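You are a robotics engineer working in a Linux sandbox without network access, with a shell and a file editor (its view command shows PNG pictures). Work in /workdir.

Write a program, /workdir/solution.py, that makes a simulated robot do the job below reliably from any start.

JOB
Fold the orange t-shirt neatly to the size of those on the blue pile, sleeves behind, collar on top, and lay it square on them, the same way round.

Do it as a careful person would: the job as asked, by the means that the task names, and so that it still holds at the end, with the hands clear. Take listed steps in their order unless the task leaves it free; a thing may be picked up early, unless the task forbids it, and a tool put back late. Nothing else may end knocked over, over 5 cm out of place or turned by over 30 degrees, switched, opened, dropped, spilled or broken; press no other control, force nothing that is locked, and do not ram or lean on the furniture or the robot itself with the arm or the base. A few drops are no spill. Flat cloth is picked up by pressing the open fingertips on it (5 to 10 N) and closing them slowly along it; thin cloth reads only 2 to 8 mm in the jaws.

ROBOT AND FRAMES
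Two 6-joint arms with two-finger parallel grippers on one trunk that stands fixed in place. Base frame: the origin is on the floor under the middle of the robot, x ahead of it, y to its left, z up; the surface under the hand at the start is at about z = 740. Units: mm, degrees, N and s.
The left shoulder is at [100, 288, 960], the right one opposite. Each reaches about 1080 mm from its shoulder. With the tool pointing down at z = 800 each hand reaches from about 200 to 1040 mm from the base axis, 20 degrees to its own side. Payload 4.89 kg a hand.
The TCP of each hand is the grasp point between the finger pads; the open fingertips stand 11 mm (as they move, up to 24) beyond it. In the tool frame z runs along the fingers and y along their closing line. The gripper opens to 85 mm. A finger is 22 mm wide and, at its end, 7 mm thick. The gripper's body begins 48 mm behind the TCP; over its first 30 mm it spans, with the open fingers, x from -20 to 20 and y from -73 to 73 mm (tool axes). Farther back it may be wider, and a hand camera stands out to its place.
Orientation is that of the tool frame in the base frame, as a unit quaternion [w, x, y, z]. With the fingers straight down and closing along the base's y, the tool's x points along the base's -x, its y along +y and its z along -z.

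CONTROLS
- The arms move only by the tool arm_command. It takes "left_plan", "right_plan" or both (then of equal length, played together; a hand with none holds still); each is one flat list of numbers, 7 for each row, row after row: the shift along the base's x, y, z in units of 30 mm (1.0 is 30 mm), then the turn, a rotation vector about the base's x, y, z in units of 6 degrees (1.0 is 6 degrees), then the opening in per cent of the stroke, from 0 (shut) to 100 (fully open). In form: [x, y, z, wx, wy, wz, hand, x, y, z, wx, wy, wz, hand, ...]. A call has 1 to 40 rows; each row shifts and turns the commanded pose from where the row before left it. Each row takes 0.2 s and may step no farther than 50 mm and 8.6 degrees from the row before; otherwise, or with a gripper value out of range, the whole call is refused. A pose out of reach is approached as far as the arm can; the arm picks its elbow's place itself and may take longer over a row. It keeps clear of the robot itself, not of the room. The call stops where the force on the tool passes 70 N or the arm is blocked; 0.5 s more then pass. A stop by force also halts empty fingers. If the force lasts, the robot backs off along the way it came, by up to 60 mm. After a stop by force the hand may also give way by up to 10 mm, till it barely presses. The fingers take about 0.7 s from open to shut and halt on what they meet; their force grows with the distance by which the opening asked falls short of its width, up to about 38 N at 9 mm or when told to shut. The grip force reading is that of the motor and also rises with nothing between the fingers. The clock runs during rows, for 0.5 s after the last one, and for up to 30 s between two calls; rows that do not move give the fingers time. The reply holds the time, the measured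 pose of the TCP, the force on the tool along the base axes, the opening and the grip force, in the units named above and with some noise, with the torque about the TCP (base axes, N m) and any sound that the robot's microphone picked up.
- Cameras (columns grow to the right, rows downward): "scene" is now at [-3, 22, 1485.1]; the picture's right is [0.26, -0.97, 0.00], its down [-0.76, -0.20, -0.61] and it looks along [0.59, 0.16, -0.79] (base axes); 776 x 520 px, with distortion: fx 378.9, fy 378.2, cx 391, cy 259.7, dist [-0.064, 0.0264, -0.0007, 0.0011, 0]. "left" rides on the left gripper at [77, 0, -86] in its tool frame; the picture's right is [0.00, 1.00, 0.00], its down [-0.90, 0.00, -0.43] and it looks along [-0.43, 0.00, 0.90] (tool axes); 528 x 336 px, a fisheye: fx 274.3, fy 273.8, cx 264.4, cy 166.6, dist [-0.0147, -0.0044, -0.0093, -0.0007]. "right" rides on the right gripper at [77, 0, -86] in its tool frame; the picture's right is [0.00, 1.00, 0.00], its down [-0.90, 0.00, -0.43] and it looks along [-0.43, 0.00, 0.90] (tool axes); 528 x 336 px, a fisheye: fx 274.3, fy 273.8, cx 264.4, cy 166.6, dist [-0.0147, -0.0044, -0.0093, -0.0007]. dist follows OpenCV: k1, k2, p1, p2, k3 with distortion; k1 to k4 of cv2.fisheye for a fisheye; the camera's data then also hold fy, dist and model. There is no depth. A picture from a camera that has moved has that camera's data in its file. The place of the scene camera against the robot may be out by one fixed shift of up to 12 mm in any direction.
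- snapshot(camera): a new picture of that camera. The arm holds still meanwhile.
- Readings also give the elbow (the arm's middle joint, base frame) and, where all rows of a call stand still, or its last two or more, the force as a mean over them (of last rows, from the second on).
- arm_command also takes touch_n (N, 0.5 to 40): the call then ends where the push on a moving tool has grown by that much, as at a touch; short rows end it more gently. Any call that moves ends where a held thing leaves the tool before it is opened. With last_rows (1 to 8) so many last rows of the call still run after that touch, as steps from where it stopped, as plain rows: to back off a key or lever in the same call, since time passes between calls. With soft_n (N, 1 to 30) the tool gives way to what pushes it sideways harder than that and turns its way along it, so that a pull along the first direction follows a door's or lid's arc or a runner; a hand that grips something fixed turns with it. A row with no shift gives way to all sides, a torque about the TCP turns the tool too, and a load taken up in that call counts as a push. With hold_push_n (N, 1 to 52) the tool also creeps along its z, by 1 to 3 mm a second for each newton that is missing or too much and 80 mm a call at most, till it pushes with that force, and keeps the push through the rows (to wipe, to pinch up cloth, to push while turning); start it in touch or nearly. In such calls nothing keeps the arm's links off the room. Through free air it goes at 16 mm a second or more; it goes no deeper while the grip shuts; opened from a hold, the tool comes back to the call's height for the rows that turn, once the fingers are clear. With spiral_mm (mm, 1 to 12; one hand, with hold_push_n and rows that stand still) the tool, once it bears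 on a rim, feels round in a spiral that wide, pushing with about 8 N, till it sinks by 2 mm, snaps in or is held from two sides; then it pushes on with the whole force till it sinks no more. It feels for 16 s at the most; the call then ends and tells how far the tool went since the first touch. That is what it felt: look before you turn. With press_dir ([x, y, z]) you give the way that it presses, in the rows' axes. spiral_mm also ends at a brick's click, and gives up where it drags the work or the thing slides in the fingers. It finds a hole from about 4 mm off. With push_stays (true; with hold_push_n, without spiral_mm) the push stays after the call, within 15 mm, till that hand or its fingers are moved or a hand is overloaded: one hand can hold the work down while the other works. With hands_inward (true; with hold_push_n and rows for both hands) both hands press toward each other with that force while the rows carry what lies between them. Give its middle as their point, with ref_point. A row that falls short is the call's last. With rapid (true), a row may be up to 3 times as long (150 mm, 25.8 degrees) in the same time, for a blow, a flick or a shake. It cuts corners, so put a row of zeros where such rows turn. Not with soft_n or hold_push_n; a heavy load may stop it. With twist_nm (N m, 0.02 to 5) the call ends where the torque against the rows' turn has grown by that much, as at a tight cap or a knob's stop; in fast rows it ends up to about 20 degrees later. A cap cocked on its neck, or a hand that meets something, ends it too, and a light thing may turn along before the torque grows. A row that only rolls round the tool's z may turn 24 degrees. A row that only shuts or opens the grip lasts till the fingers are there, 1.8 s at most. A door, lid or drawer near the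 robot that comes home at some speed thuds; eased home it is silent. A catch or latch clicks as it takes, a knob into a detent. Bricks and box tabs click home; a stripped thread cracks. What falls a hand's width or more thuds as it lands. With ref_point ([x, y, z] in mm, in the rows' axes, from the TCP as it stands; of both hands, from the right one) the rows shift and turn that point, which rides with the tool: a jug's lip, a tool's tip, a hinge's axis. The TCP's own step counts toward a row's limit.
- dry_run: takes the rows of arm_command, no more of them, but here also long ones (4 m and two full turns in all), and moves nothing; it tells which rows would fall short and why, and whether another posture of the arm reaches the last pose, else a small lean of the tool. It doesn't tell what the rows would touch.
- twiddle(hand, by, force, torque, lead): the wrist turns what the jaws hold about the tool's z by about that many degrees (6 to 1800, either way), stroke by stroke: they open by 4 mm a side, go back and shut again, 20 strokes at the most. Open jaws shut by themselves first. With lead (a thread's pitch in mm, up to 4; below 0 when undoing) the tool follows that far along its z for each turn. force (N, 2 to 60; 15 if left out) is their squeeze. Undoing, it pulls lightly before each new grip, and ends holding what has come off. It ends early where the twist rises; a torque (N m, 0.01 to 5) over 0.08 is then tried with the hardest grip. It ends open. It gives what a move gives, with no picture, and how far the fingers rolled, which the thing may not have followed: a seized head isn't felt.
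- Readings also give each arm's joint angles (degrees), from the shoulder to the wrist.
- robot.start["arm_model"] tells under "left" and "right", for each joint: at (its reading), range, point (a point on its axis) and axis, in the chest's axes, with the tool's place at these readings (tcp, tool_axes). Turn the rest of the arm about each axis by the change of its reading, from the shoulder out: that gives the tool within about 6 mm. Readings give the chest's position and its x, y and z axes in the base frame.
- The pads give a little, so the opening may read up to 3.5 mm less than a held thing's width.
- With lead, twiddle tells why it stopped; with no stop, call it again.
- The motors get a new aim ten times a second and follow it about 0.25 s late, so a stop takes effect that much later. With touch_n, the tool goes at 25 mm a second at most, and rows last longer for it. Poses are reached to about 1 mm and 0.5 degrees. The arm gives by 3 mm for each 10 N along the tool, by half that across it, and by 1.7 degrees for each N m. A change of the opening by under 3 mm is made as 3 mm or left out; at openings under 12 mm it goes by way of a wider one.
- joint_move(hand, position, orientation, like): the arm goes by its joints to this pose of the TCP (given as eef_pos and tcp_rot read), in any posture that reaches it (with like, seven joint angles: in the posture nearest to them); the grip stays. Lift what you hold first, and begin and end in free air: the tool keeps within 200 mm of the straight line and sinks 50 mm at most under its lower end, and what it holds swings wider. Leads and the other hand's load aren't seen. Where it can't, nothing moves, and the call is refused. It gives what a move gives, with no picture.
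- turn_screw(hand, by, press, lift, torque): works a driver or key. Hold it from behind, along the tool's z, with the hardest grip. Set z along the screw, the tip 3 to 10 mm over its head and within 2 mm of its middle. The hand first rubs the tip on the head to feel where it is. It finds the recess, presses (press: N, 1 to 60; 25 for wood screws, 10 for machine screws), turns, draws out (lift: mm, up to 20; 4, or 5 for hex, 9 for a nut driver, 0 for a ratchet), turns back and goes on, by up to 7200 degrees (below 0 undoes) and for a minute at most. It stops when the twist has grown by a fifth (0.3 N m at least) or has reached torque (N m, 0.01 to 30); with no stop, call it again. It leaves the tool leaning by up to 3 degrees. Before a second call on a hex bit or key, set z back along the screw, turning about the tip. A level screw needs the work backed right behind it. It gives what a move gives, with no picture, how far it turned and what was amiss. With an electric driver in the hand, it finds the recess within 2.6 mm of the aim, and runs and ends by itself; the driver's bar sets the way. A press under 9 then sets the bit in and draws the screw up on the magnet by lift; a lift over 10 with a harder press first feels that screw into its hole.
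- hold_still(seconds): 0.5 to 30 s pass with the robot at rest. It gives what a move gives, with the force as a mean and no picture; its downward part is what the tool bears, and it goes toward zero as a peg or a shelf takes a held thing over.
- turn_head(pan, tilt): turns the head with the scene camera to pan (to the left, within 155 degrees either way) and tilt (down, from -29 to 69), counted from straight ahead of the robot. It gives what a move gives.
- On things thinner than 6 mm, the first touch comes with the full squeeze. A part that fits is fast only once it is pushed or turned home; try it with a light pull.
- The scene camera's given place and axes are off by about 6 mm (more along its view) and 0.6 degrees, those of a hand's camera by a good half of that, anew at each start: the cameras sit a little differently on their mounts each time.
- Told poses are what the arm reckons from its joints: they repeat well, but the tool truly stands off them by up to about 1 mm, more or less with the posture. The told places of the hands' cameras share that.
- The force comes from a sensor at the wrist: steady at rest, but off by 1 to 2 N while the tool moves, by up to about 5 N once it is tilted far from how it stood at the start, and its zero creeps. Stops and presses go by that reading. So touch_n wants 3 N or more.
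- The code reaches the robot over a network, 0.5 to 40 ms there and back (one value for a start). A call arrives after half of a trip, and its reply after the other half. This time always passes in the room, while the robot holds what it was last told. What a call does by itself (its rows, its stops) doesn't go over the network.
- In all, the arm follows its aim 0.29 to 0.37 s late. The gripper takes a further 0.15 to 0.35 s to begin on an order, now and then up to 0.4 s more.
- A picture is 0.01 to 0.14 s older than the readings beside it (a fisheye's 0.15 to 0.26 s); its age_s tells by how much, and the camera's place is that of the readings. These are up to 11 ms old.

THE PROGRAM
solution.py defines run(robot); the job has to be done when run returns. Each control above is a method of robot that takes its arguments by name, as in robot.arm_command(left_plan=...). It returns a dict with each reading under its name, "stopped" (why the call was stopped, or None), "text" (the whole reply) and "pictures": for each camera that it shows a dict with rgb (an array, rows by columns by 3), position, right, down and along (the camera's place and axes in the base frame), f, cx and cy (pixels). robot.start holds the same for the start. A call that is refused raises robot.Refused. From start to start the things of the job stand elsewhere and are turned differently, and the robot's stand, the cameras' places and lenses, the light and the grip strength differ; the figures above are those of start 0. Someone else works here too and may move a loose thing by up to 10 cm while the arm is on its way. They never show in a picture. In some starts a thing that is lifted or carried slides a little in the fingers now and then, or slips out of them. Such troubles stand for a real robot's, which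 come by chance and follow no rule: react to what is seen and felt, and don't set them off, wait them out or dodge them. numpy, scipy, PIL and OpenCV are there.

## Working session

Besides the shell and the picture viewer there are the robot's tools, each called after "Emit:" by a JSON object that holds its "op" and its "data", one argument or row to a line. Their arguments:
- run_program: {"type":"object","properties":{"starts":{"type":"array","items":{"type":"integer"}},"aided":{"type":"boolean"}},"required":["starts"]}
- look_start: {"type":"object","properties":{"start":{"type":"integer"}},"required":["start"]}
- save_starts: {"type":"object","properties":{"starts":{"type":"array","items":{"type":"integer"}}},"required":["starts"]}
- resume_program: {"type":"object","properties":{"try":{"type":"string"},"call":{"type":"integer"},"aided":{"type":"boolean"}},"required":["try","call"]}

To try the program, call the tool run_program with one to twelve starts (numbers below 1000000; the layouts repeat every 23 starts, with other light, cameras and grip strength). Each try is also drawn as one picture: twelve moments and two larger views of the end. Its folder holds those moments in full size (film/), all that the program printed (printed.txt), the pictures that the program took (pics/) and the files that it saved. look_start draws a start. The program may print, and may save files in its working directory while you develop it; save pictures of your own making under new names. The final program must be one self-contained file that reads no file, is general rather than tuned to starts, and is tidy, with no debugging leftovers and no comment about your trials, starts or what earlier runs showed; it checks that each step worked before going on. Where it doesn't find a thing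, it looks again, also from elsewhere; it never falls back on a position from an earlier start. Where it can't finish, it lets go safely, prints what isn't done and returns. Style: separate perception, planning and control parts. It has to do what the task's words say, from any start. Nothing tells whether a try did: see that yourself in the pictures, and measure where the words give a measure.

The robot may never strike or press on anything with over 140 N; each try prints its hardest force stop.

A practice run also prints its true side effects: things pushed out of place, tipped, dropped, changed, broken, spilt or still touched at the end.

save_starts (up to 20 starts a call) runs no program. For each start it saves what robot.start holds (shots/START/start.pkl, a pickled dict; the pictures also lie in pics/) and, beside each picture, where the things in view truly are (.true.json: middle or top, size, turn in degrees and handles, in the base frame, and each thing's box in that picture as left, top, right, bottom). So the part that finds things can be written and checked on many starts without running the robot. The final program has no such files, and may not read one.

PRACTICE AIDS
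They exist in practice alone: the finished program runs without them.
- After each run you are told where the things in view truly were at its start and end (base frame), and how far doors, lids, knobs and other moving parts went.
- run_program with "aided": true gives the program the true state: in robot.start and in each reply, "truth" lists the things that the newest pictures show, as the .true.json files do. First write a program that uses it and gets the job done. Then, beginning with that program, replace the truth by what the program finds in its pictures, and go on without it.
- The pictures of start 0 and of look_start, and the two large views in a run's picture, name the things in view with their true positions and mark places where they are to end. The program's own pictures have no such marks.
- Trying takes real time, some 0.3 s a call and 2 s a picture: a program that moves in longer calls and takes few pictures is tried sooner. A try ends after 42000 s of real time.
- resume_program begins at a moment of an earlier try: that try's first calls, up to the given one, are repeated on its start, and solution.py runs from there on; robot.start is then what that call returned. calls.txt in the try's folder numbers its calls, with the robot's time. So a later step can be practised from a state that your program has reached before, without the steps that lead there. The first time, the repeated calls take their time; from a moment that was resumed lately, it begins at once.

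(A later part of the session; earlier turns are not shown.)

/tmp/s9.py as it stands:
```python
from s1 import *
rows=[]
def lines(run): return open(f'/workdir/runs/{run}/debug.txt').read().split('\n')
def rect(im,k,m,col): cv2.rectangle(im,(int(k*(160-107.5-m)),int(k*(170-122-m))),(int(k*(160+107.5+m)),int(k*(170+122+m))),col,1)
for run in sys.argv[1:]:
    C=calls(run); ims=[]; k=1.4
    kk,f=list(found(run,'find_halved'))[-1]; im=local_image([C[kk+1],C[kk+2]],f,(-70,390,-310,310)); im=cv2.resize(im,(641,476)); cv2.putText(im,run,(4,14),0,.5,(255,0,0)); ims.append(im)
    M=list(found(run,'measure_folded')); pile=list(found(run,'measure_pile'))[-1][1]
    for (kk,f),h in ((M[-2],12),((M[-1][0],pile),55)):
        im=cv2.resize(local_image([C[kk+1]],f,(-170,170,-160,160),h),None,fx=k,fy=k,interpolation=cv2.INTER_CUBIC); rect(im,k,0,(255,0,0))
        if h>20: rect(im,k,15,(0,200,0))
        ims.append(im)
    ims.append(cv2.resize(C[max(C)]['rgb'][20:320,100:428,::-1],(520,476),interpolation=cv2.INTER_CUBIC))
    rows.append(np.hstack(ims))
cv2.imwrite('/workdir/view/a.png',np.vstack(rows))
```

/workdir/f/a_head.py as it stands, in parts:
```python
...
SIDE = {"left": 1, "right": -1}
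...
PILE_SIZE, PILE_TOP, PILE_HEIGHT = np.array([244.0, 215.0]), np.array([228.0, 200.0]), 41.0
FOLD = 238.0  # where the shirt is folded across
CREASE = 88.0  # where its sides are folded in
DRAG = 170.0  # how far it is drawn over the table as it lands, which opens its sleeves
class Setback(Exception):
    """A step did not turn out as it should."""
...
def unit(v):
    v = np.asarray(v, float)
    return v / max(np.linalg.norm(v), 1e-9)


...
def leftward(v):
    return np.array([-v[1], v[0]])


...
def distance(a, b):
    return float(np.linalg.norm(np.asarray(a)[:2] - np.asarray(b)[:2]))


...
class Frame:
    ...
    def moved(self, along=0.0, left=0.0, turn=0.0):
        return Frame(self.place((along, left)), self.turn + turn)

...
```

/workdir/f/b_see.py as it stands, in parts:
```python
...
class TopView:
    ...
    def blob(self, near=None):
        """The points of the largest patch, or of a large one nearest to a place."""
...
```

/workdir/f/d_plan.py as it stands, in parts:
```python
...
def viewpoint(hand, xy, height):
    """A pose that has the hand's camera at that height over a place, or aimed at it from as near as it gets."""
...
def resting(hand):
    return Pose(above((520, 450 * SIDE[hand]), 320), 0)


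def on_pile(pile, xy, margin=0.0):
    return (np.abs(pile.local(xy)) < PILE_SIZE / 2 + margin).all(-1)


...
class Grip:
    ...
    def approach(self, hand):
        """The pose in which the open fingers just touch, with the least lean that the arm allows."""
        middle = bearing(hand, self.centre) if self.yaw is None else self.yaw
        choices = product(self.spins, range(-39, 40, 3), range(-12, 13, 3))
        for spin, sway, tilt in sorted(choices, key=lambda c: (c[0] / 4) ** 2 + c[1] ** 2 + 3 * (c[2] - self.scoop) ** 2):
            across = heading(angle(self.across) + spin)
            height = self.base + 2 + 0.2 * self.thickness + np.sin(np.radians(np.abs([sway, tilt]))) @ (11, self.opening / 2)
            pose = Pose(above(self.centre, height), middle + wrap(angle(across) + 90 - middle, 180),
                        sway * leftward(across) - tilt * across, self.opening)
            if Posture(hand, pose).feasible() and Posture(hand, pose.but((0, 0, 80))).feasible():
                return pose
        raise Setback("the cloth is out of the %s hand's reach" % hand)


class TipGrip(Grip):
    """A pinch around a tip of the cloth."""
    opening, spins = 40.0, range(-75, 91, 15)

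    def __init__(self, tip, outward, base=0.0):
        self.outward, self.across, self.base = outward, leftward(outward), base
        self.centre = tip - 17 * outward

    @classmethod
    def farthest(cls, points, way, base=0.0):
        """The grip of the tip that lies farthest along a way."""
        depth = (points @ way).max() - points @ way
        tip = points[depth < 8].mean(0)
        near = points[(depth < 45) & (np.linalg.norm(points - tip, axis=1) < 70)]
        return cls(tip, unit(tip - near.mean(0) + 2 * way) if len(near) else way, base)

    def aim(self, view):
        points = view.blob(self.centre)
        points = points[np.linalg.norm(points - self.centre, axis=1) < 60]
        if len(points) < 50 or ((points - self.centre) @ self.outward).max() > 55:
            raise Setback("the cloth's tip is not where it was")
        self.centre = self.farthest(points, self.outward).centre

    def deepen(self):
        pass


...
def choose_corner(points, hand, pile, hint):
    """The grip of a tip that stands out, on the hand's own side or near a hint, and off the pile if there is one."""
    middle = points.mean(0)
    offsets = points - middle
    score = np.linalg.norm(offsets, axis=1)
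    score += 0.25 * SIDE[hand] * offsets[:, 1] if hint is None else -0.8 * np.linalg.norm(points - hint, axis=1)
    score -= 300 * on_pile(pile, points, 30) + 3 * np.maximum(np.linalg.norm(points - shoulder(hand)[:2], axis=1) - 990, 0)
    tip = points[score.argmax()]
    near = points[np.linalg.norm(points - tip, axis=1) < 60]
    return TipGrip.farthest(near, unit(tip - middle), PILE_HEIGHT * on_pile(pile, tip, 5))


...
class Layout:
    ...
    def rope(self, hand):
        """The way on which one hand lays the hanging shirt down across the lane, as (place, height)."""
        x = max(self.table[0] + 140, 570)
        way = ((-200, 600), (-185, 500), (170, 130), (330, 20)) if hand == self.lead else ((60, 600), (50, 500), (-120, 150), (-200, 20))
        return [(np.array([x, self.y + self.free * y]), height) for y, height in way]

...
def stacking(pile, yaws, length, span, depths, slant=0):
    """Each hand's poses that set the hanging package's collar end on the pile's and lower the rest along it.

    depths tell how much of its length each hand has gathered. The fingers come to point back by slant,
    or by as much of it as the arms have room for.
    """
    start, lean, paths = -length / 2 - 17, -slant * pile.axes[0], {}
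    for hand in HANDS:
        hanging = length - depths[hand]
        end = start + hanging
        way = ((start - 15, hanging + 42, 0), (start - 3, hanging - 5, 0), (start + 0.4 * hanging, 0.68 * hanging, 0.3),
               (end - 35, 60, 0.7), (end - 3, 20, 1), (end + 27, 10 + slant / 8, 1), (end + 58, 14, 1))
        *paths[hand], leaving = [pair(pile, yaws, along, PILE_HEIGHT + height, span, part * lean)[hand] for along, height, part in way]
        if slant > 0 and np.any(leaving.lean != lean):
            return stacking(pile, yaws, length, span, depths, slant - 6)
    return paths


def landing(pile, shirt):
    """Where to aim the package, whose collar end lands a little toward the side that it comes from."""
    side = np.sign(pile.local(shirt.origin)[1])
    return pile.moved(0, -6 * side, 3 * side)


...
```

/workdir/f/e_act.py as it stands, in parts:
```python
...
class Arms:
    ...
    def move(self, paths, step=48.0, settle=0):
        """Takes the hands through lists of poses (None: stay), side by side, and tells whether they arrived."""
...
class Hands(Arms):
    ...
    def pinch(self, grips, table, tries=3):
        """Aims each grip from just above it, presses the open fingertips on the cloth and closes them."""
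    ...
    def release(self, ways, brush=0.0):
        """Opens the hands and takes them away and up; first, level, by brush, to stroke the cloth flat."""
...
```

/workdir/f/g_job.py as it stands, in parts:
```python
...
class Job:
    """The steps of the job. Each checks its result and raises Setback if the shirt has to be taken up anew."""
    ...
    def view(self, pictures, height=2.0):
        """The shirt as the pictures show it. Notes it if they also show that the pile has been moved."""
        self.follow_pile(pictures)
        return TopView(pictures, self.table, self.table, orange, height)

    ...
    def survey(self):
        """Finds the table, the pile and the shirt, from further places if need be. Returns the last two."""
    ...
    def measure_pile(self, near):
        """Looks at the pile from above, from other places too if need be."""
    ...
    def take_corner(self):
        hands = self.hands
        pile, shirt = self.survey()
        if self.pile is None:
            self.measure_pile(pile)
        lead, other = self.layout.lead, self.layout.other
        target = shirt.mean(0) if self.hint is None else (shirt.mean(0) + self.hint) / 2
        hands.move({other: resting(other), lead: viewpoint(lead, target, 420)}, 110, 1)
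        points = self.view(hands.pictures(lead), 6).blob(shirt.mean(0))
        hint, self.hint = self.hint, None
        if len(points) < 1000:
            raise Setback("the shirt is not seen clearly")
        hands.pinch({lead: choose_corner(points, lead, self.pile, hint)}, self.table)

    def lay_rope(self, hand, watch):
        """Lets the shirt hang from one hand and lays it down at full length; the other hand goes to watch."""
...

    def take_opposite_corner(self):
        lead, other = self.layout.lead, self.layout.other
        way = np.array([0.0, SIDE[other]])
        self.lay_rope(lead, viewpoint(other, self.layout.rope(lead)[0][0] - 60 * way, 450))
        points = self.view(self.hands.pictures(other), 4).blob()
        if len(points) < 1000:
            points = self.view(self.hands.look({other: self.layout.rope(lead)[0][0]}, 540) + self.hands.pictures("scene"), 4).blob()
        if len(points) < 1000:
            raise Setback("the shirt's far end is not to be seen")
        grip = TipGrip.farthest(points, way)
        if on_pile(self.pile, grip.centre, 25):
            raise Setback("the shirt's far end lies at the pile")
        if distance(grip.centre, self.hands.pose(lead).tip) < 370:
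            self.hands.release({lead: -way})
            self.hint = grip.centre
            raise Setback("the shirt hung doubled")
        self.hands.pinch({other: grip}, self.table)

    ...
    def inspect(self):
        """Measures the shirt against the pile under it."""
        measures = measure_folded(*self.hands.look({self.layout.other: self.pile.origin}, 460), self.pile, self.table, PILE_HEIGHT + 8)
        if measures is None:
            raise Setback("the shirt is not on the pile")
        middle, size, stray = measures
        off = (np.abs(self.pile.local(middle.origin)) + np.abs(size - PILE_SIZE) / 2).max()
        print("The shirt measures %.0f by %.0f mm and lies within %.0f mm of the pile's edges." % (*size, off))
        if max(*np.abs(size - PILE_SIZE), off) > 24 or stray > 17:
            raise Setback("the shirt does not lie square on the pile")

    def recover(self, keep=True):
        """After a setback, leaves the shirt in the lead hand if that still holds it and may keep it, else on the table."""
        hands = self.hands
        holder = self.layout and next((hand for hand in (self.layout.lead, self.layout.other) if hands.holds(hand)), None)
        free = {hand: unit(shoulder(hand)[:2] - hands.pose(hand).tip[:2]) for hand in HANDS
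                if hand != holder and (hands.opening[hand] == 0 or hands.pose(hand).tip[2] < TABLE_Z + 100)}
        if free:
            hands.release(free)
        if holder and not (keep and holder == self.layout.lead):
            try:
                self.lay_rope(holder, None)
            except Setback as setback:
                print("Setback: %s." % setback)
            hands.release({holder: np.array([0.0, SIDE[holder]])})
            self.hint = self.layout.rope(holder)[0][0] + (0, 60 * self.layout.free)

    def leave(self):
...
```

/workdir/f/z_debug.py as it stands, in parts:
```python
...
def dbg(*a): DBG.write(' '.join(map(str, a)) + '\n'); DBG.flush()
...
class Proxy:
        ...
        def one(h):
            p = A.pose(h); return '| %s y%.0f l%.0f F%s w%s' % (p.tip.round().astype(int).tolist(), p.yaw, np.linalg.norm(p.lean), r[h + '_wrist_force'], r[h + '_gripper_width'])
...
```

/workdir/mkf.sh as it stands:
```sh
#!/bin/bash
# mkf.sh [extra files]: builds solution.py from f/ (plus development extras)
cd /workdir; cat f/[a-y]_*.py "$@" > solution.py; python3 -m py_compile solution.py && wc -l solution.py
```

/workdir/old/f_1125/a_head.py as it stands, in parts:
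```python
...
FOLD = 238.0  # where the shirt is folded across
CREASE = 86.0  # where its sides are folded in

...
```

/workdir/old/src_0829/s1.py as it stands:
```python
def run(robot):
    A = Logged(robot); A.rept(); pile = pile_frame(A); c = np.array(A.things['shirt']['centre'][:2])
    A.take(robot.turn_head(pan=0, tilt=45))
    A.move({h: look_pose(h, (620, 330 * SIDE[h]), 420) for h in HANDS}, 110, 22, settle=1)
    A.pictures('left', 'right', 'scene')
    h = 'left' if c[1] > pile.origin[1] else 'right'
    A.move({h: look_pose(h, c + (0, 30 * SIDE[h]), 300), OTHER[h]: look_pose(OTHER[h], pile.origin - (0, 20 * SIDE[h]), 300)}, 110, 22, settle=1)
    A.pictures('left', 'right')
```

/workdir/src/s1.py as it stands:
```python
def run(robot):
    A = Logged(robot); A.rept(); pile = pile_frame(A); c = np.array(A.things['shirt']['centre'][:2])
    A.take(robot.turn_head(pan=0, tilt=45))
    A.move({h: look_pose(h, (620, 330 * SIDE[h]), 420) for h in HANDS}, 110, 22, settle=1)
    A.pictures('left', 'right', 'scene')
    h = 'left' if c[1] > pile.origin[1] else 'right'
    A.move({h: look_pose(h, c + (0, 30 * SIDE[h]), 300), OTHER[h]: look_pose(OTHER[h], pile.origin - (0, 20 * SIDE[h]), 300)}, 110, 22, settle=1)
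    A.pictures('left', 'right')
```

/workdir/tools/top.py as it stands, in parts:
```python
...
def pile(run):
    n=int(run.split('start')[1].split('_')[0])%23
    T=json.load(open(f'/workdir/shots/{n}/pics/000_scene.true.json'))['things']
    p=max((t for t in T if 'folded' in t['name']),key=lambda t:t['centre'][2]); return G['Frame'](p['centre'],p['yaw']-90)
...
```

View /workdir/view/a.png

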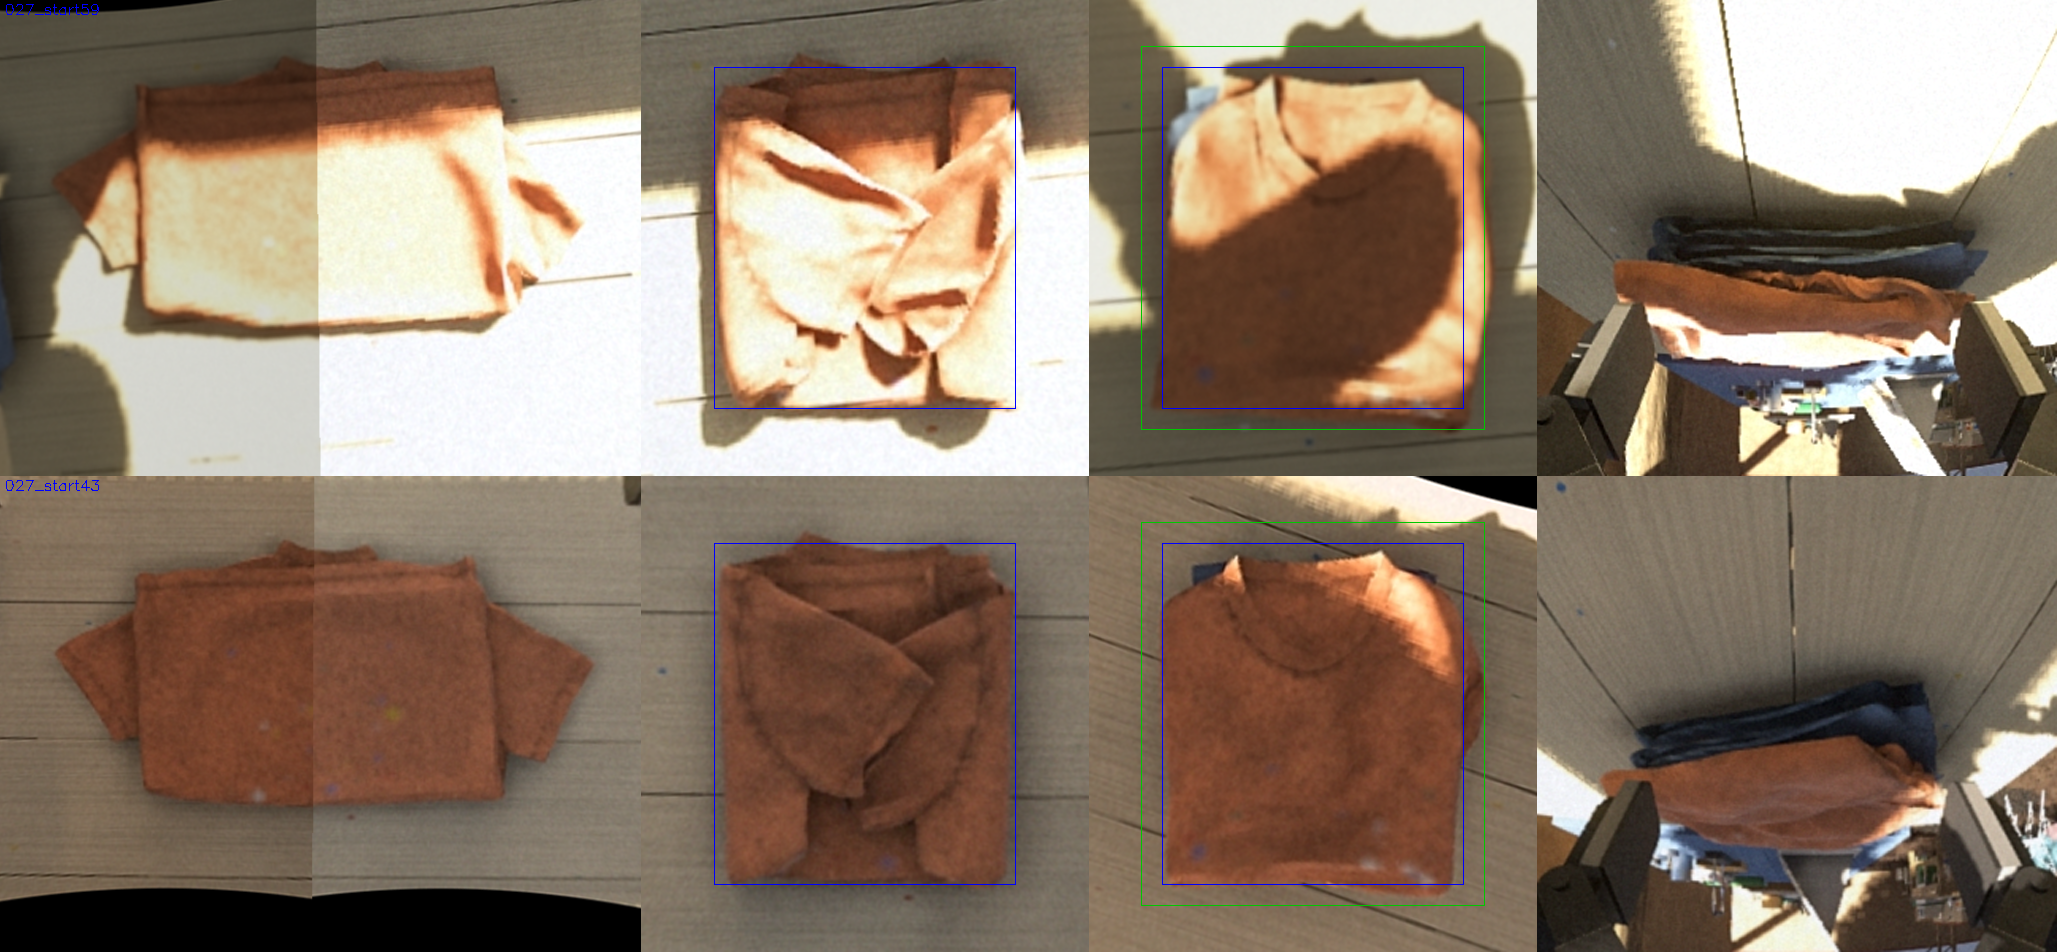

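```bash
cd /workdir && python3 - <<'E'
def sub(path,a,b,n=1):
    s=open(path).read(); assert s.count(a)==n,(path,a,s.count(a)); open(path,'w').write(s.replace(a,b))
sub('f/a_head.py','CREASE = 88.0','CREASE = 86.0')
sub('f/d_plan.py','pile.moved(0, -6 * side, 3 * side)','pile.moved(0, -3 * side, 2 * side)')
sub('f/d_plan.py','(end + 27, 10 + slant / 8, 1), (end + 58, 14, 1))','(end + 25, 15, 1), (end + 56, 15, 1))')
E
./mkf.sh f/z_debug.py && for n in 3 10 0 21; do EASY=1 python3 tools/mock.py $n | tail -2 | grep -v measures; done
```

```text
1346 solution.py
END 3 t128 awake92 pics29 along -108.0 88.0 across -99.0 111.0 neck [-77.  59.] issues 1 pile moved [0. 0.]
END 10 t128 awake68 pics29 along -104.0 95.0 across -98.0 119.0 neck [-90.  27.] issues 1 pile moved [0. 0.]
END 0 t129 awake92 pics29 along -114.0 93.0 across -93.0 150.0 neck [-57.  16.] issues 0 pile moved [0. 0.]
END 21 t141 awake97 pics30 along -98.0 120.0 across -111.0 121.0 neck [-61. -67.] issues 0 pile moved [-2. -0.]
```

Emit:
{"op": "run_program", "data": {
  "starts": [49,33,46,44],
  "aided": true
}}

```text
start 49: the program ran to its end; ended at 173 s after 113 calls; force stops 0; side effects: none; picture: runs/028_start49/film.png
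truly, at the start (base frame, mm): orange t-shirt middle [596.0, 301.0, 770.0], its own corners (two of the hem, then the upper outer ends) [[522.0, 333.0, 742.0], [581.0, 274.0, 745.0], [572.0, 218.0, 741.0], [554.0, 397.0, 741.0]], the middle of its top edge [691.0, 263.0, 749.0], 18% lying open; folded t-shirt middle [650.0, -67.0, 771.0], turned -72.0 degrees; folded t-shirt middle [652.0, -69.0, 750.0], turned -74.0 degrees
truly, at the end (base frame, mm): orange t-shirt middle [639.0, -90.0, 793.0], its own corners (two of the hem, then the upper outer ends) [[715.0, -20.0, 791.0], [732.0, -114.0, 783.0], [676.0, -88.0, 794.0], [665.0, -111.0, 788.0]], the middle of its top edge [759.0, -48.0, 784.0], 27% lying open
#26 Setback: the shirt did not open out.
#109 The shirt measures 230 by 210 mm and lies within 16 mm of the pile's edges.

start 33: the program ran to its end; ended at 150 s after 101 calls; force stops 0; side effects: none; picture: runs/028_start33/film.png
truly, at the start (base frame, mm): orange t-shirt middle [762.0, -168.0, 770.0], its own corners (two of the hem, then the upper outer ends) [[835.0, -201.0, 742.0], [777.0, -142.0, 745.0], [787.0, -86.0, 741.0], [802.0, -265.0, 741.0]], the middle of its top edge [668.0, -128.0, 749.0], 18% lying open; folded t-shirt middle [744.0, 140.0, 771.0], turned 118.0 degrees; folded t-shirt middle [742.0, 147.0, 750.0], turned 116.0 degrees
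truly, at the end (base frame, mm): orange t-shirt middle [758.0, 153.0, 793.0], its own corners (two of the hem, then the upper outer ends) [[686.0, 90.0, 783.0], [656.0, 148.0, 792.0], [710.0, 205.0, 783.0], [753.0, 134.0, 788.0]], the middle of its top edge [635.0, 102.0, 785.0], 28% lying open
#97 The shirt measures 239 by 215 mm and lies within 8 mm of the pile's edges.

start 46: the program ran to its end; ended at 145 s after 102 calls; force stops 0; side effects: none; picture: runs/028_start46/film.png
truly, at the start (base frame, mm): orange t-shirt middle [522.0, 150.0, 770.0], its own corners (two of the hem, then the upper outer ends) [[450.0, 185.0, 742.0], [506.0, 124.0, 745.0], [494.0, 68.0, 741.0], [485.0, 248.0, 741.0]], the middle of its top edge [615.0, 107.0, 749.0], 18% lying open; folded t-shirt middle [503.0, -134.0, 771.0], turned -64.0 degrees; folded t-shirt middle [505.0, -141.0, 750.0], turned -66.0 degrees
truly, at the end (base frame, mm): orange t-shirt middle [475.0, -142.0, 793.0], its own corners (two of the hem, then the upper outer ends) [[553.0, -55.0, 790.0], [576.0, -129.0, 783.0], [527.0, -224.0, 782.0], [458.0, -99.0, 782.0]], the middle of its top edge [592.0, -100.0, 791.0], 28% lying open; folded t-shirt middle [503.0, -134.0, 771.0], turned -64.0 degrees
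#98 The shirt measures 234 by 213 mm and lies within 19 mm of the pile's edges.

start 44: the program ran to its end; ended at 170 s after 109 calls; force stops 0; side effects: none; picture: runs/028_start44/film.png
truly, at the start (base frame, mm): orange t-shirt middle [808.0, 15.0, 770.0], its own corners (two of the hem, then the upper outer ends) [[888.0, 6.0, 742.0], [815.0, 45.0, 745.0], [808.0, 101.0, 741.0], [876.0, -65.0, 741.0]], the middle of its top edge [707.0, 25.0, 749.0], 18% lying open; folded t-shirt middle [842.0, 268.0, 771.0], turned 97.0 degrees; folded t-shirt middle [840.0, 272.0, 750.0], turned 94.0 degrees
truly, at the end (base frame, mm): orange t-shirt middle [849.0, 269.0, 792.0], its own corners (two of the hem, then the upper outer ends) [[762.0, 216.0, 783.0], [737.0, 308.0, 790.0], [834.0, 328.0, 782.0], [856.0, 243.0, 782.0]], the middle of its top edge [721.0, 262.0, 787.0], 29% lying open
#101 The shirt measures 240 by 222 mm and lies within 5 mm of the pile's edges.
```

```bash
cd /tmp && python3 s9.py 028_start49 028_start33 028_start46 028_start44; cd /workdir; for r in 028_start49 028_start33 028_start46 028_start44; do echo == $r; grep -E "find_|measure_|stacking_place|>>>|stack |stack/pinch|MOVED" runs/$r/debug.txt | cut -c1-170; grep truth runs/$r/debug.txt | tail -1; tail -1 runs/$r/debug.txt | cut -c1-40; done
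```

```text
== 028_start49
      find_table (348,1.16e+03,-502,898)
      find_pile [649.9,-72.9]
#6 measure_pile/look t5.3 W11  | [655,330,1156] y0 l13 F[0.9,-0.4,0.2] w85.2 | [685,-72,1037] y0 l13 F[-0.1,0.1,0.3] w85.2
      measure_pile F(648,-70,197.8)
      find_skirt (F(294,265,372.7),0.0158)
      find_sleeves None
>>> Setback: the shirt did not open out.
      find_skirt (F(258,346,368.3),0.747)
      find_sleeves {l:([425.5,575.3],[0.0,1.0]),r:([425.4,131.3],[-0.0,-1.0])}
      find_skirt (F(942,347,173.6),0.76)
      find_collar (F(432,360,-17.8),0.75)
      find_halved (F(449,370,-15.2),0.576)
      find_cuff ([660.6,556.0],[0.6,0.8])
      find_cuff ([538.0,105.3],[0.3,-1.0])
#80 measure_pile/look t129.2 W2567  | [714,753,1036] y0 l13 F[0.8,-0.5,0.5] w85.2 | [683,-70,1037] y0 l13 F[0.5,-0.6,-0.5] w85.2
      measure_pile F(646,-73,197.9)
      stacking_place F(646,-73,197.9)
#82 stack t131.2 W2571  | [602,338,1037] y0 l13 F[0.9,-0.6,0.9] w85.2 | [681,-73,1037] y-0 l13 F[0.5,0.3,-0.3] w85.2
      measure_folded (F(569,337,-15.2),[243.1,200.5],11)
#85 stack/pinch t133.6 W2578  | [697,384,826] y-105 l9 F[0.6,-0.4,0.8] w36.4 | [655,233,826] y75 l9 F[0.5,-0.4,-0.3] w36.4
#88 stack/pinch t135.4 W2603  | [694,384,748] y-105 l9 F[0.8,-0.5,3.2] w36.4 | [652,241,748] y75 l9 F[0.2,0.2,1.8] w36.4
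#89 stack/pinch t136.9 W2653  | [694,384,750] y-105 l9 F[-2.5,0.4,12.8] w4.8 | [652,241,749] y75 l10 F[-1.1,0.3,6.5] w4.4
#90 stack t141.0 W2763  | [772,46,1039] y-74 l0 F[0.8,-1.2,0.1] w4.0 | [819,-115,1041] y106 l0 F[-0.9,1.3,-0.8] w4.0
#93 stack t144.5 W2877  | [520,-25,796] y-74 l36 F[1.5,-0.4,1.2] w4.4 | [565,-185,796] y106 l36 F[-0.5,-1.1,-1.6] w4.0
      measure_folded (F(643,-89,197.9),[230.4,210.4],6.57)
>>> The shirt measures 230 by 210 mm and lies within 16 mm of the pile's edges.
      truth [[715,-20,791],[732,-114,783],[676,-88,794],[665,-111,788]] neck [759.0, -48.0, 784.0] top 818.0
#113 leave t172.7 W3162  | [520,450,1060
== 028_start33
      find_table (192,998,-852,548)
      find_pile [732.7,137.6]
#6 measure_pile/look t5.0 W10  | [758,141,1038] y0 l11 F[0.8,0.1,0.7] w85.1 | [656,-330,1157] y-0 l13 F[-0.3,0.3,-0.1] w85.1
      measure_pile F(742,140,27.5)
      find_skirt (F(940,-321,185.6),0.807)
      find_sleeves {l:([774.8,-51.9],[0.0,1.0]),r:([774.3,-535.8],[-0.0,-1.0])}
      find_skirt (F(265,-319,356.1),0.735)
      find_collar (F(710,-281,184.2),0.79)
      find_halved (F(700,-293,-174.9),0.832)
      find_cuff ([525.3,-78.8],[-0.5,0.8])
      find_cuff ([566.7,-543.3],[-0.3,-0.9])
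#68 measure_pile/look t102.7 W1665  | [768,145,1038] y0 l11 F[-0.1,-0.3,0.6] w85.1 | [655,-731,1037] y0 l13 F[-0.4,0.1,-0.1] w85.1
      measure_pile F(743,140,27.1)
      stacking_place F(743,140,27.1)
#70 stack t104.9 W1670  | [769,144,1039] y-0 l11 F[-0.9,0.0,0.7] w85.1 | [614,-303,1036] y-0 l13 F[-0.3,0.3,-0.1] w85.1
      measure_folded (F(575,-304,-174.9),[236.2,215.0],8.4)
#73 stack/pinch t107.4 W1676  | [460,-229,827] y-84 l9 F[-0.8,0.1,-0.2] w36.5 | [476,-399,827] y95 l9 F[0.4,-0.2,0.7] w36.1
#76 stack/pinch t109.2 W1699  | [463,-242,747] y-85 l9 F[-0.3,0.2,3.4] w36.9 | [474,-398,747] y95 l9 F[-0.3,-0.6,3.1] w36.5
#77 stack/pinch t110.7 W1746  | [463,-242,749] y-85 l9 F[0.9,0.1,10.8] w6.8 | [475,-398,749] y95 l10 F[2.3,0.1,11.5] w4.9
#78 stack t115.1 W1861  | [567,158,1033] y-65 l0 F[-0.2,-1.1,0.3] w5.3 | [641,0,1033] y115 l1 F[-0.5,1.0,0.2] w4.6
#81 stack t118.6 W1982  | [799,266,799] y-65 l0 F[-2.4,-1.7,6.1] w6.1 | [874,109,798] y115 l18 F[-2.7,0.2,5.5] w4.6
      measure_folded (F(748,142,27.1),[239.2,215.0],7.53)
>>> The shirt measures 239 by 215 mm and lies within 8 mm of the pile's edges.
      truth [[686,90,783],[656,148,792],[710,205,783],[753,134,788]] neck [635.0, 102.0, 785.0] top 813.0
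#101 leave t149.9 W2362  | [520,450,1060
== 028_start46
      find_table (292,1.12e+03,-548,852)
      find_pile [499.9,-135.4]
#6 measure_pile/look t4.9 W10  | [655,330,1156] y0 l13 F[0.0,0.3,-0.3] w85.3 | [536,-136,1036] y0 l13 F[-0.7,-0.1,-0.3] w85.3
      measure_pile F(501,-131,203.9)
      find_skirt (F(251,325,366.8),0.662)
      find_sleeves {l:([425.0,543.5],[0.0,1.0]),r:([424.7,55.8],[-0.0,-1.0])}
      find_skirt (F(935,337,175.3),0.622)
      find_collar (F(493,345,-22.0),0.738)
      find_halved (F(508,345,-21.3),0.612)
      find_cuff ([739.2,511.4],[0.8,0.6])
      find_cuff ([566.2,67.0],[0.0,-1.0])
#69 measure_pile/look t103.6 W1805  | [781,690,1042] y-0 l7 F[0.1,0.4,0.0] w85.3 | [537,-131,1037] y-0 l13 F[-0.3,-0.3,0.0] w85.3
      measure_pile F(501,-132,204.1)
      stacking_place F(501,-132,204.1)
#71 stack t105.3 W1809  | [657,301,1036] y-0 l13 F[-0.5,0.7,0.1] w85.3 | [536,-132,1036] y-0 l13 F[-0.8,0.3,0.8] w85.3
      measure_folded (F(623,300,-21.3),[245.0,218.6],11)
#74 stack/pinch t107.7 W1816  | [758,341,826] y-111 l9 F[0.9,-0.2,0.0] w36.4 | [695,180,827] y69 l9 F[-0.8,-1.0,-0.4] w36.0
#77 stack/pinch t109.4 W1839  | [755,342,747] y-111 l9 F[0.3,0.3,2.3] w36.4 | [693,190,747] y69 l9 F[-0.4,-0.2,3.3] w36.4
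#78 stack/pinch t110.8 W1892  | [755,343,749] y-111 l9 F[-2.0,1.3,9.5] w6.1 | [693,191,750] y69 l9 F[-2.0,-0.2,9.7] w6.8
#79 stack t114.5 W2005  | [612,6,1043] y-68 l0 F[1.8,-3.1,0.0] w5.0 | [680,-161,1041] y112 l0 F[-0.8,3.1,-0.3] w6.1
#82 stack t117.9 W2118  | [368,-91,798] y-68 l6 F[4.1,-3.1,3.8] w5.8 | [436,-259,797] y112 l6 F[0.9,4.2,2.0] w6.5
      measure_folded (F(485,-131,204.1),[234.0,213.0],10)
>>> The shirt measures 234 by 213 mm and lies within 19 mm of the pile's edges.
      truth [[553,-55,790],[576,-129,783],[527,-224,782],[458,-99,782]] neck [592.0, -100.0, 791.0] top 814.0
#102 leave t145.3 W2452  | [520,450,1059
== 028_start44
      find_table (252,1.06e+03,-708,708)
      find_pile [814.8,239.7]
#6 measure_pile/look t4.9 W10  | [819,246,1042] y-0 l7 F[0.0,-0.4,-0.9] w85.3 | [656,-330,1157] y0 l13 F[-0.2,0.7,0.1] w85.3
      measure_pile F(836,269,5.6)
      find_skirt (F(917,-97,191.2),0.437)
      find_sleeves {l:([427.2,-33.0],[-0.8,0.6]),r:([775.4,-364.5],[-0.0,-1.0])}
      find_skirt (F(263,-150,354.1),0.718)
      find_collar (F(713,-99,185.4),0.79)
      find_halved (F(696,-110,-173.0),0.681)
      find_cuff ([513.0,108.6],[-0.6,0.8])
      find_cuff ([570.7,-359.7],[-0.4,-0.9])
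#66 measure_pile/look t106.2 W1768  | [829,278,1044] y0 l5 F[0.3,0.6,-1.2] w85.3 | [667,-551,1036] y0 l13 F[-0.6,1.1,0.5] w85.3
      measure_pile F(838,270,5.4)
      stacking_place F(719,259,5.4)
#72 measure_pile/look t117.2 W1794  | [754,258,1036] y0 l13 F[0.2,0.4,0.1] w85.3 | [519,-450,1060] y-0 l0 F[-0.7,0.5,0.1] w85.3
      measure_pile F(720,252,8.0)
#74 stack t119.0 W1798  | [756,253,1037] y-0 l13 F[0.0,0.2,-0.8] w85.3 | [611,-125,1036] y-0 l13 F[-1.0,0.5,0.5] w85.3
      measure_folded (F(575,-130,-173.0),[244.3,205.9],7.41)
#77 stack/pinch t121.4 W1805  | [455,-63,826] y-83 l9 F[0.6,-0.2,-0.6] w35.6 | [475,-224,827] y97 l9 F[-0.2,-0.4,0.7] w35.6
#80 stack/pinch t123.3 W1831  | [462,-66,747] y-83 l9 F[0.1,-0.7,3.7] w36.0 | [476,-233,746] y97 l9 F[-0.4,-0.1,2.5] w35.6
#81 stack/pinch t124.8 W1887  | [463,-67,749] y-83 l9 F[0.8,-0.3,9.3] w4.1 | [477,-233,747] y97 l9 F[1.2,0.3,8.8] w4.3
#82 stack t128.3 W1993  | [555,332,1042] y-84 l0 F[0.3,-1.4,-0.1] w3.6 | [575,148,1042] y96 l1 F[-0.8,0.9,-0.5] w4.1
#85 stack t132.1 W2113  | [820,358,797] y-84 l0 F[-1.9,-1.1,2.8] w4.1 | [838,175,798] y96 l21 F[-3.0,-0.3,2.7] w4.1
      measure_folded (F(723,252,8.0),[240.4,222.3],9.7)
>>> The shirt measures 240 by 222 mm and lies within 5 mm of the pile's edges.
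      truth [[655,201,783],[628,292,790],[724,314,782],[748,230,782]] neck [613.0, 246.0, 787.0] top 812.0
#109 leave t169.7 W2505  | [520,450,1061
```

View /workdir/view/a.png

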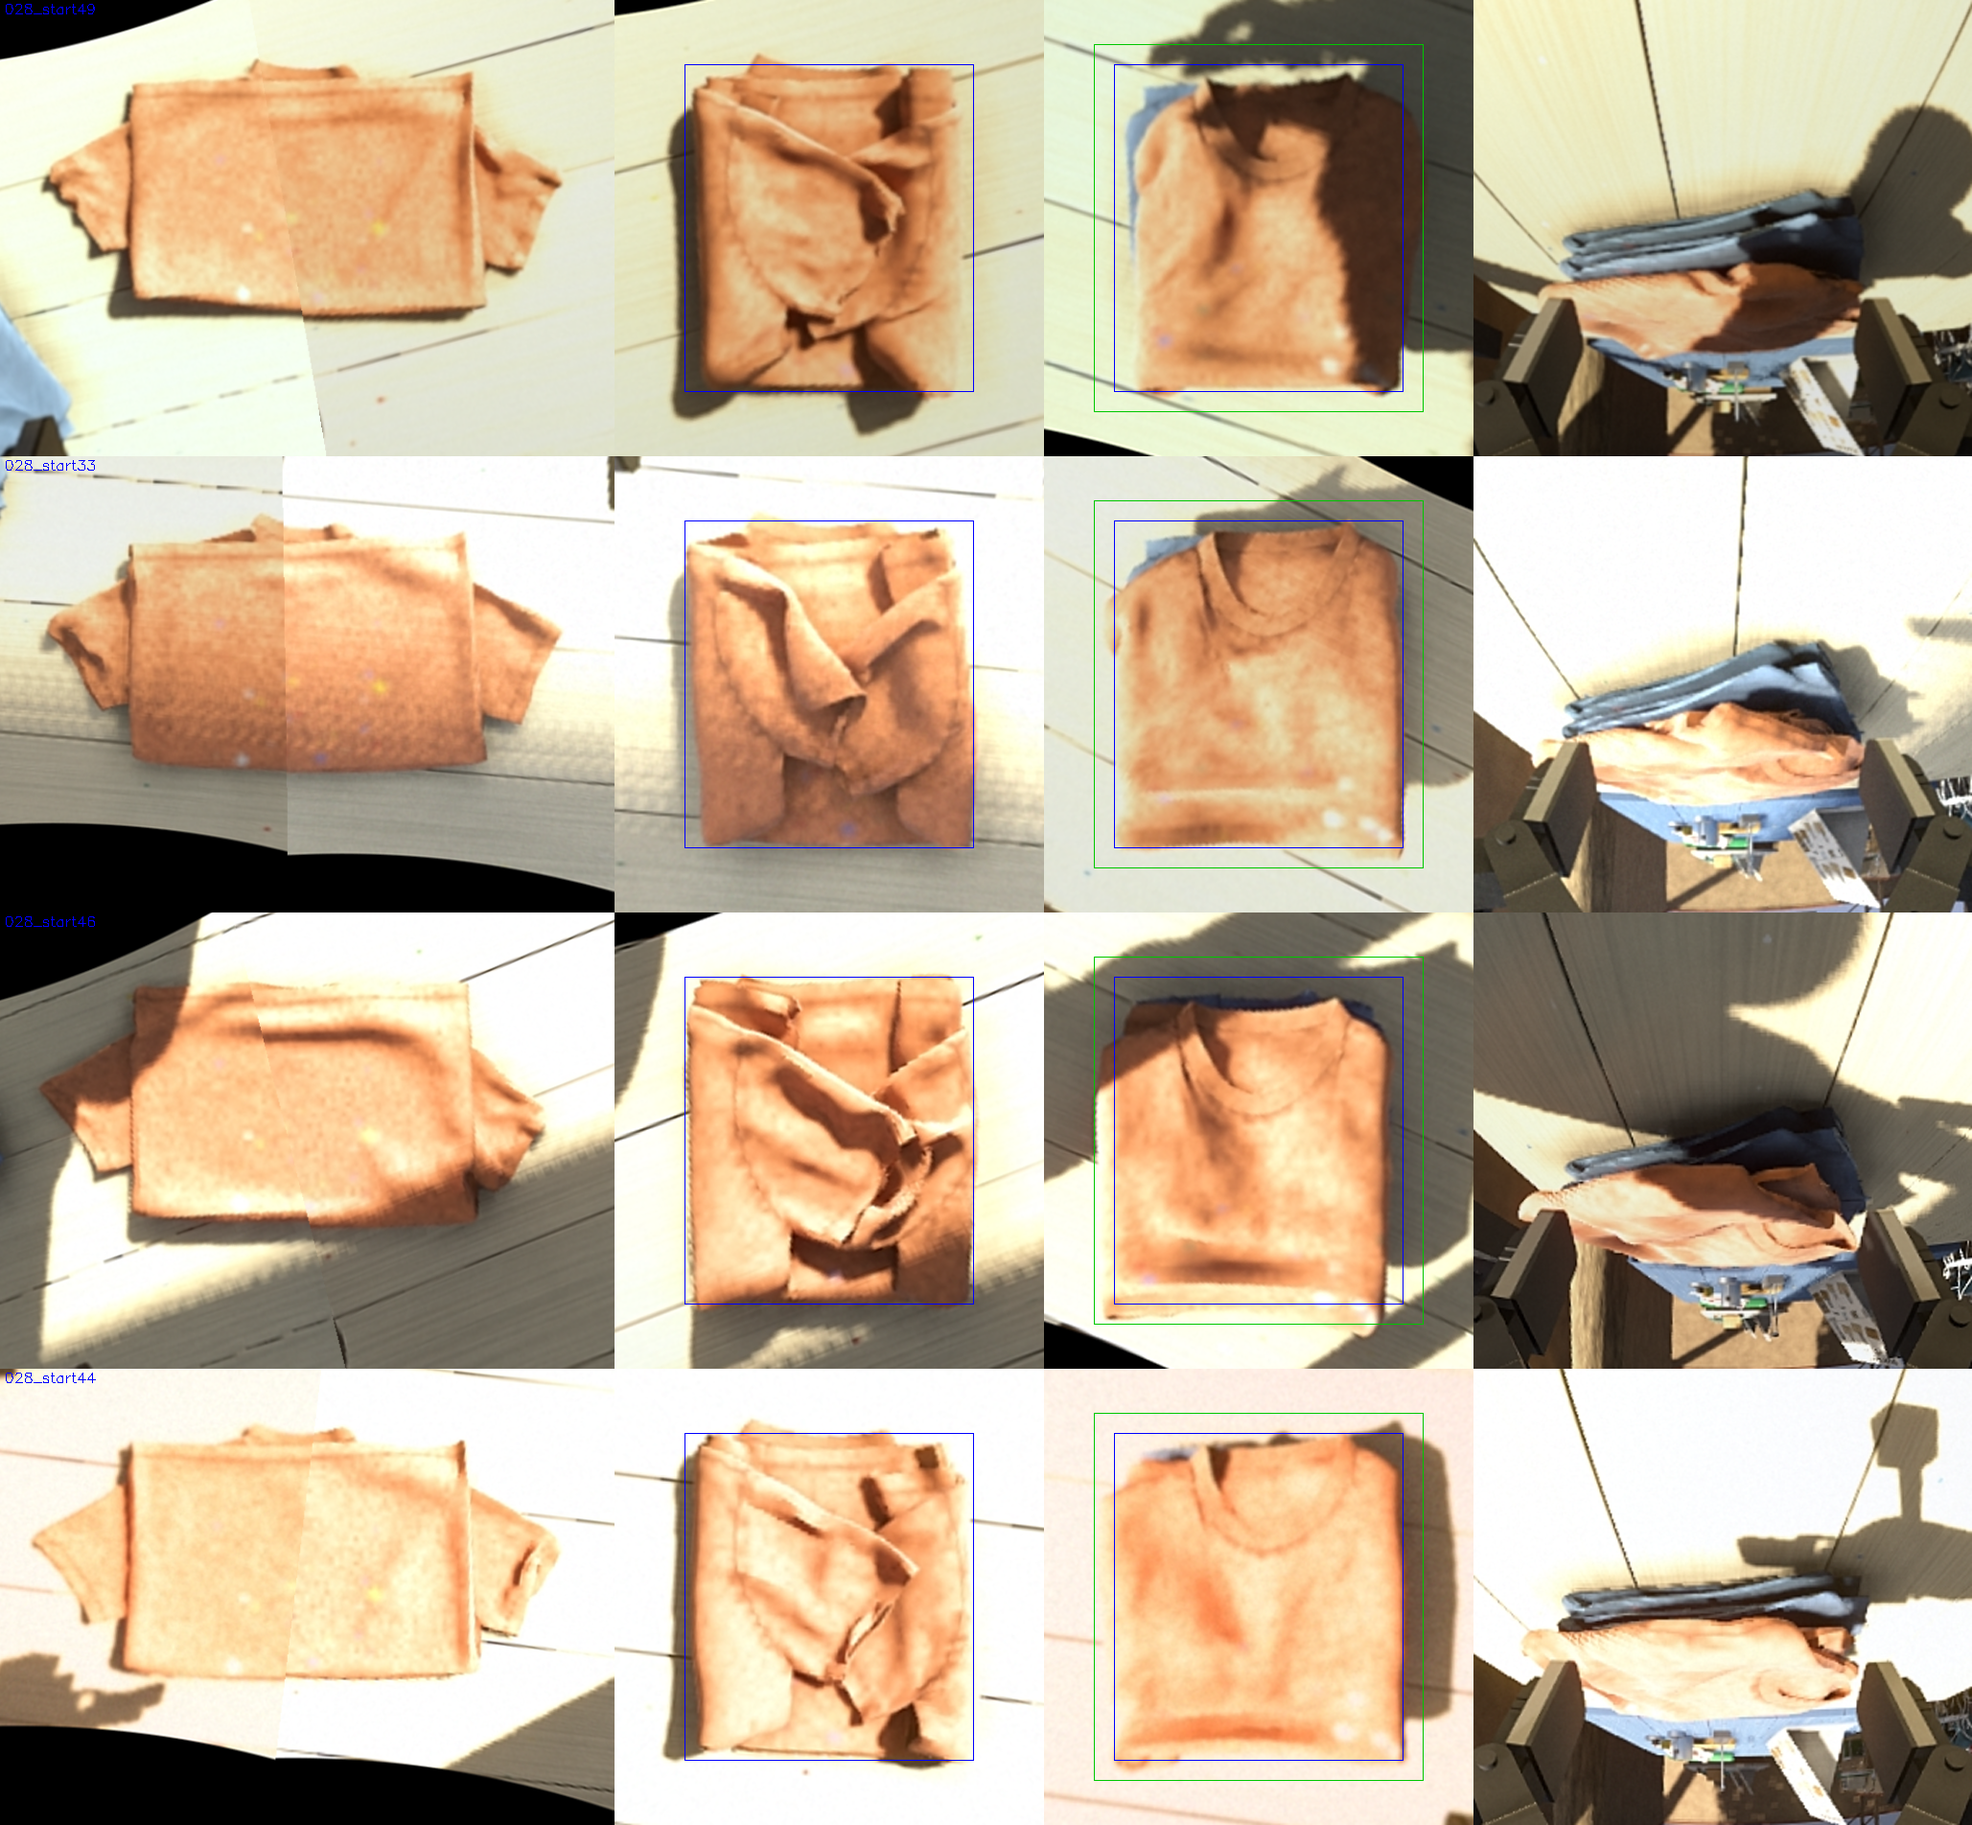

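```bash
cd /workdir && cp -r f old/f_2115 && python3 - <<'E'
def sub(path,a,b,n=1):
    s=open(path).read(); assert s.count(a)==n,(path,a,s.count(a)); open(path,'w').write(s.replace(a,b))
def cut(path,start,end,new):
    s=open(path).read(); i=s.index(start); j=s.index(end,i) if end else len(s); open(path,'w').write(s[:i]+new+s[j:])
P='f/d_plan.py'
sub(P,'start, lean, paths = -length / 2 - 17,','start, lean, paths = -length / 2 - 20,')
sub(P,'''        raise Setback("the cloth is out of the %s hand's reach" % hand)

''','''        raise Setback("the cloth is out of the %s hand's reach" % hand)

    def deepen(self):
        """Takes in more cloth, after a pinch that did not hold."""


class TopGrip(Grip):
    """A pinch into the middle of the cloth that lies on the pile."""
    opening, spins, base, thickness = 50.0, range(-90, 91, 15), PILE_HEIGHT, 20.0

    def __init__(self, pile):
        self.centre, self.across, self.outward = pile.origin, pile.axes[1], pile.axes[0]

    def aim(self, view):
        points = view.blob(self.centre)
        points = points[np.linalg.norm(points - self.centre, axis=1) < 70]
        if len(points) < 50:
            raise Setback("the cloth is not where it was")
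        self.centre = points.mean(0)

''')
sub(P,'''    def __init__(self, tip, outward, base=0.0):
        self.outward, self.across, self.base = outward, leftward(outward), base
        self.centre = tip - 17 * outward
''','''    def __init__(self, tip, outward):
        self.centre, self.across, self.outward = tip - 17 * outward, leftward(outward), outward
''')
sub(P,'def farthest(cls, points, way, base=0.0):','def farthest(cls, points, way):')
sub(P,'if len(near) else way, base)','if len(near) else way)')
sub(P,'''        self.centre = self.farthest(points, self.outward).centre

    def deepen(self):
        pass
''','''        self.centre = self.farthest(points, self.outward).centre
''')
sub(P,'''"""The grip of a tip that stands out, on the hand's own side or near a hint, and off the pile if there is one."""''','''"""The grip of a tip that stands out, away from the pile, on the hand's own side or near a hint."""''')
sub(P,'300 * on_pile(pile, points, 30)','300 * on_pile(pile, points, 40)')
sub(P,'unit(tip - middle), PILE_HEIGHT * on_pile(pile, tip, 5))','unit(tip - middle))')
J='f/g_job.py'
sub(J,'''            self.measure_pile(pile)
        lead, other = self.layout.lead, self.layout.other
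''','''            self.measure_pile(pile)
        lead, other = self.layout.lead, self.layout.other
        if on_pile(self.pile, shirt, 40).mean() > 0.75:
            hands.move({lead: resting(lead), other: viewpoint(other, self.pile.origin, 420)}, 110)
            hands.pinch({other: TopGrip(self.pile)}, self.table)
            self.put_down(other)
            _, shirt = self.survey()
''')
sub(J,'''    def take_opposite_corner(self):''','''    def put_down(self, hand):
        """Lays down the shirt that one hand holds and lets go. Its far end is then a corner to take it up by."""
        self.lay_rope(hand, None)
        self.hands.release({hand: np.array([0.0, SIDE[hand]])})
        self.hint = self.layout.rope(hand)[0][0] + (0, 60 * self.layout.free)

    def take_opposite_corner(self):''')
sub(J,'''                self.lay_rope(holder, None)
            except Setback as setback:
                print("Setback: %s." % setback)
            hands.release({holder: np.array([0.0, SIDE[holder]])})
            self.hint = self.layout.rope(holder)[0][0] + (0, 60 * self.layout.free)
''','''                self.put_down(holder)
            except Setback as setback:
                print("Setback: %s." % setback)
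                hands.release({holder: np.array([0.0, SIDE[holder]])})
''')
sub(J,'off) > 24 or stray > 17','off) > 22 or stray > 16')
E
cat > x/force.py <<'E'


# ---- experiment: force a redo
LIMIT = 6000
MODE = {}
_front, _insp = shows_front, Job.inspect
def shows_front(view, shirt):
    r = _front(view, shirt)
    if MODE.pop('front', 0): dbg('      FORCED front'); return True
    return r
def inspect3(s):
    _insp(s)
    if MODE.pop('pile', 0): raise Setback('forced')
Job.inspect = inspect3
_mp = Job.measure_pile
def measure_pile2(s, near):
    first = s.pile is None; _mp(s, near)
    if first:
        for xy, mode in {(649, -326): 'front', (815, 337): 'front', (588, -324): 'pile', (719, 351): 'pile'}.items():
            if distance(xy, s.pile.origin) < 20: MODE[mode] = 1; dbg('      MODE', mode)
Job.measure_pile = measure_pile2
E
./mkf.sh f/z_debug.py x/force.py && for n in 14 7; do EASY=1 python3 tools/mock.py $n | tail -8 | grep -v measures; done; for r in runs/02[5-8]*; do echo $r $(grep -A1 find_collar $r/debug.txt | grep -c . ) $(awk '/find_collar/{f=1} f&&/seam_depth/{print $2; f=0}' $r/debug.txt); done
```

```text
1391 solution.py
#140 Setback: the pile or the shirt is not to be seen.
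#155 Setback: the pile or the shirt is not to be seen.
#170 Setback: the pile or the shirt is not to be seen.
#185 Setback: the pile or the shirt is not to be seen.
#200 Setback: the pile or the shirt is not to be seen.
#215 Setback: the pile or the shirt is not to be seen.
#215 Not done: the shirt does not lie folded on the pile.
END 14 t189 awake101 pics96 along -124.0 -10.0 across -346.0 -211.0 neck [ -84. -327.] issues 0 pile moved [0. 0.]
#102 Setback: forced.
END 7 t280 awake198 pics62 along -90.0 102.0 across -101.0 144.0 neck [ 27. 107.] issues 0 pile moved [ 8. -0.]
runs/025_start19 0
runs/026_start65 5 -0.00117 -0.00758
runs/026_start70 5 -0.0151 -0.00603
runs/027_start43 2 -0.00431
runs/027_start59 2 -0.0134
runs/028_start33 2 -0.00654
runs/028_start44 2 -0.00129
runs/028_start46 2 -0.00901
runs/028_start49 2 -0.000374grep: runs/025_start19/debug.txt: No such file or directory
awk: fatal: cannot open file `runs/025_start19/debug.txt' for reading: No such file or directory
```

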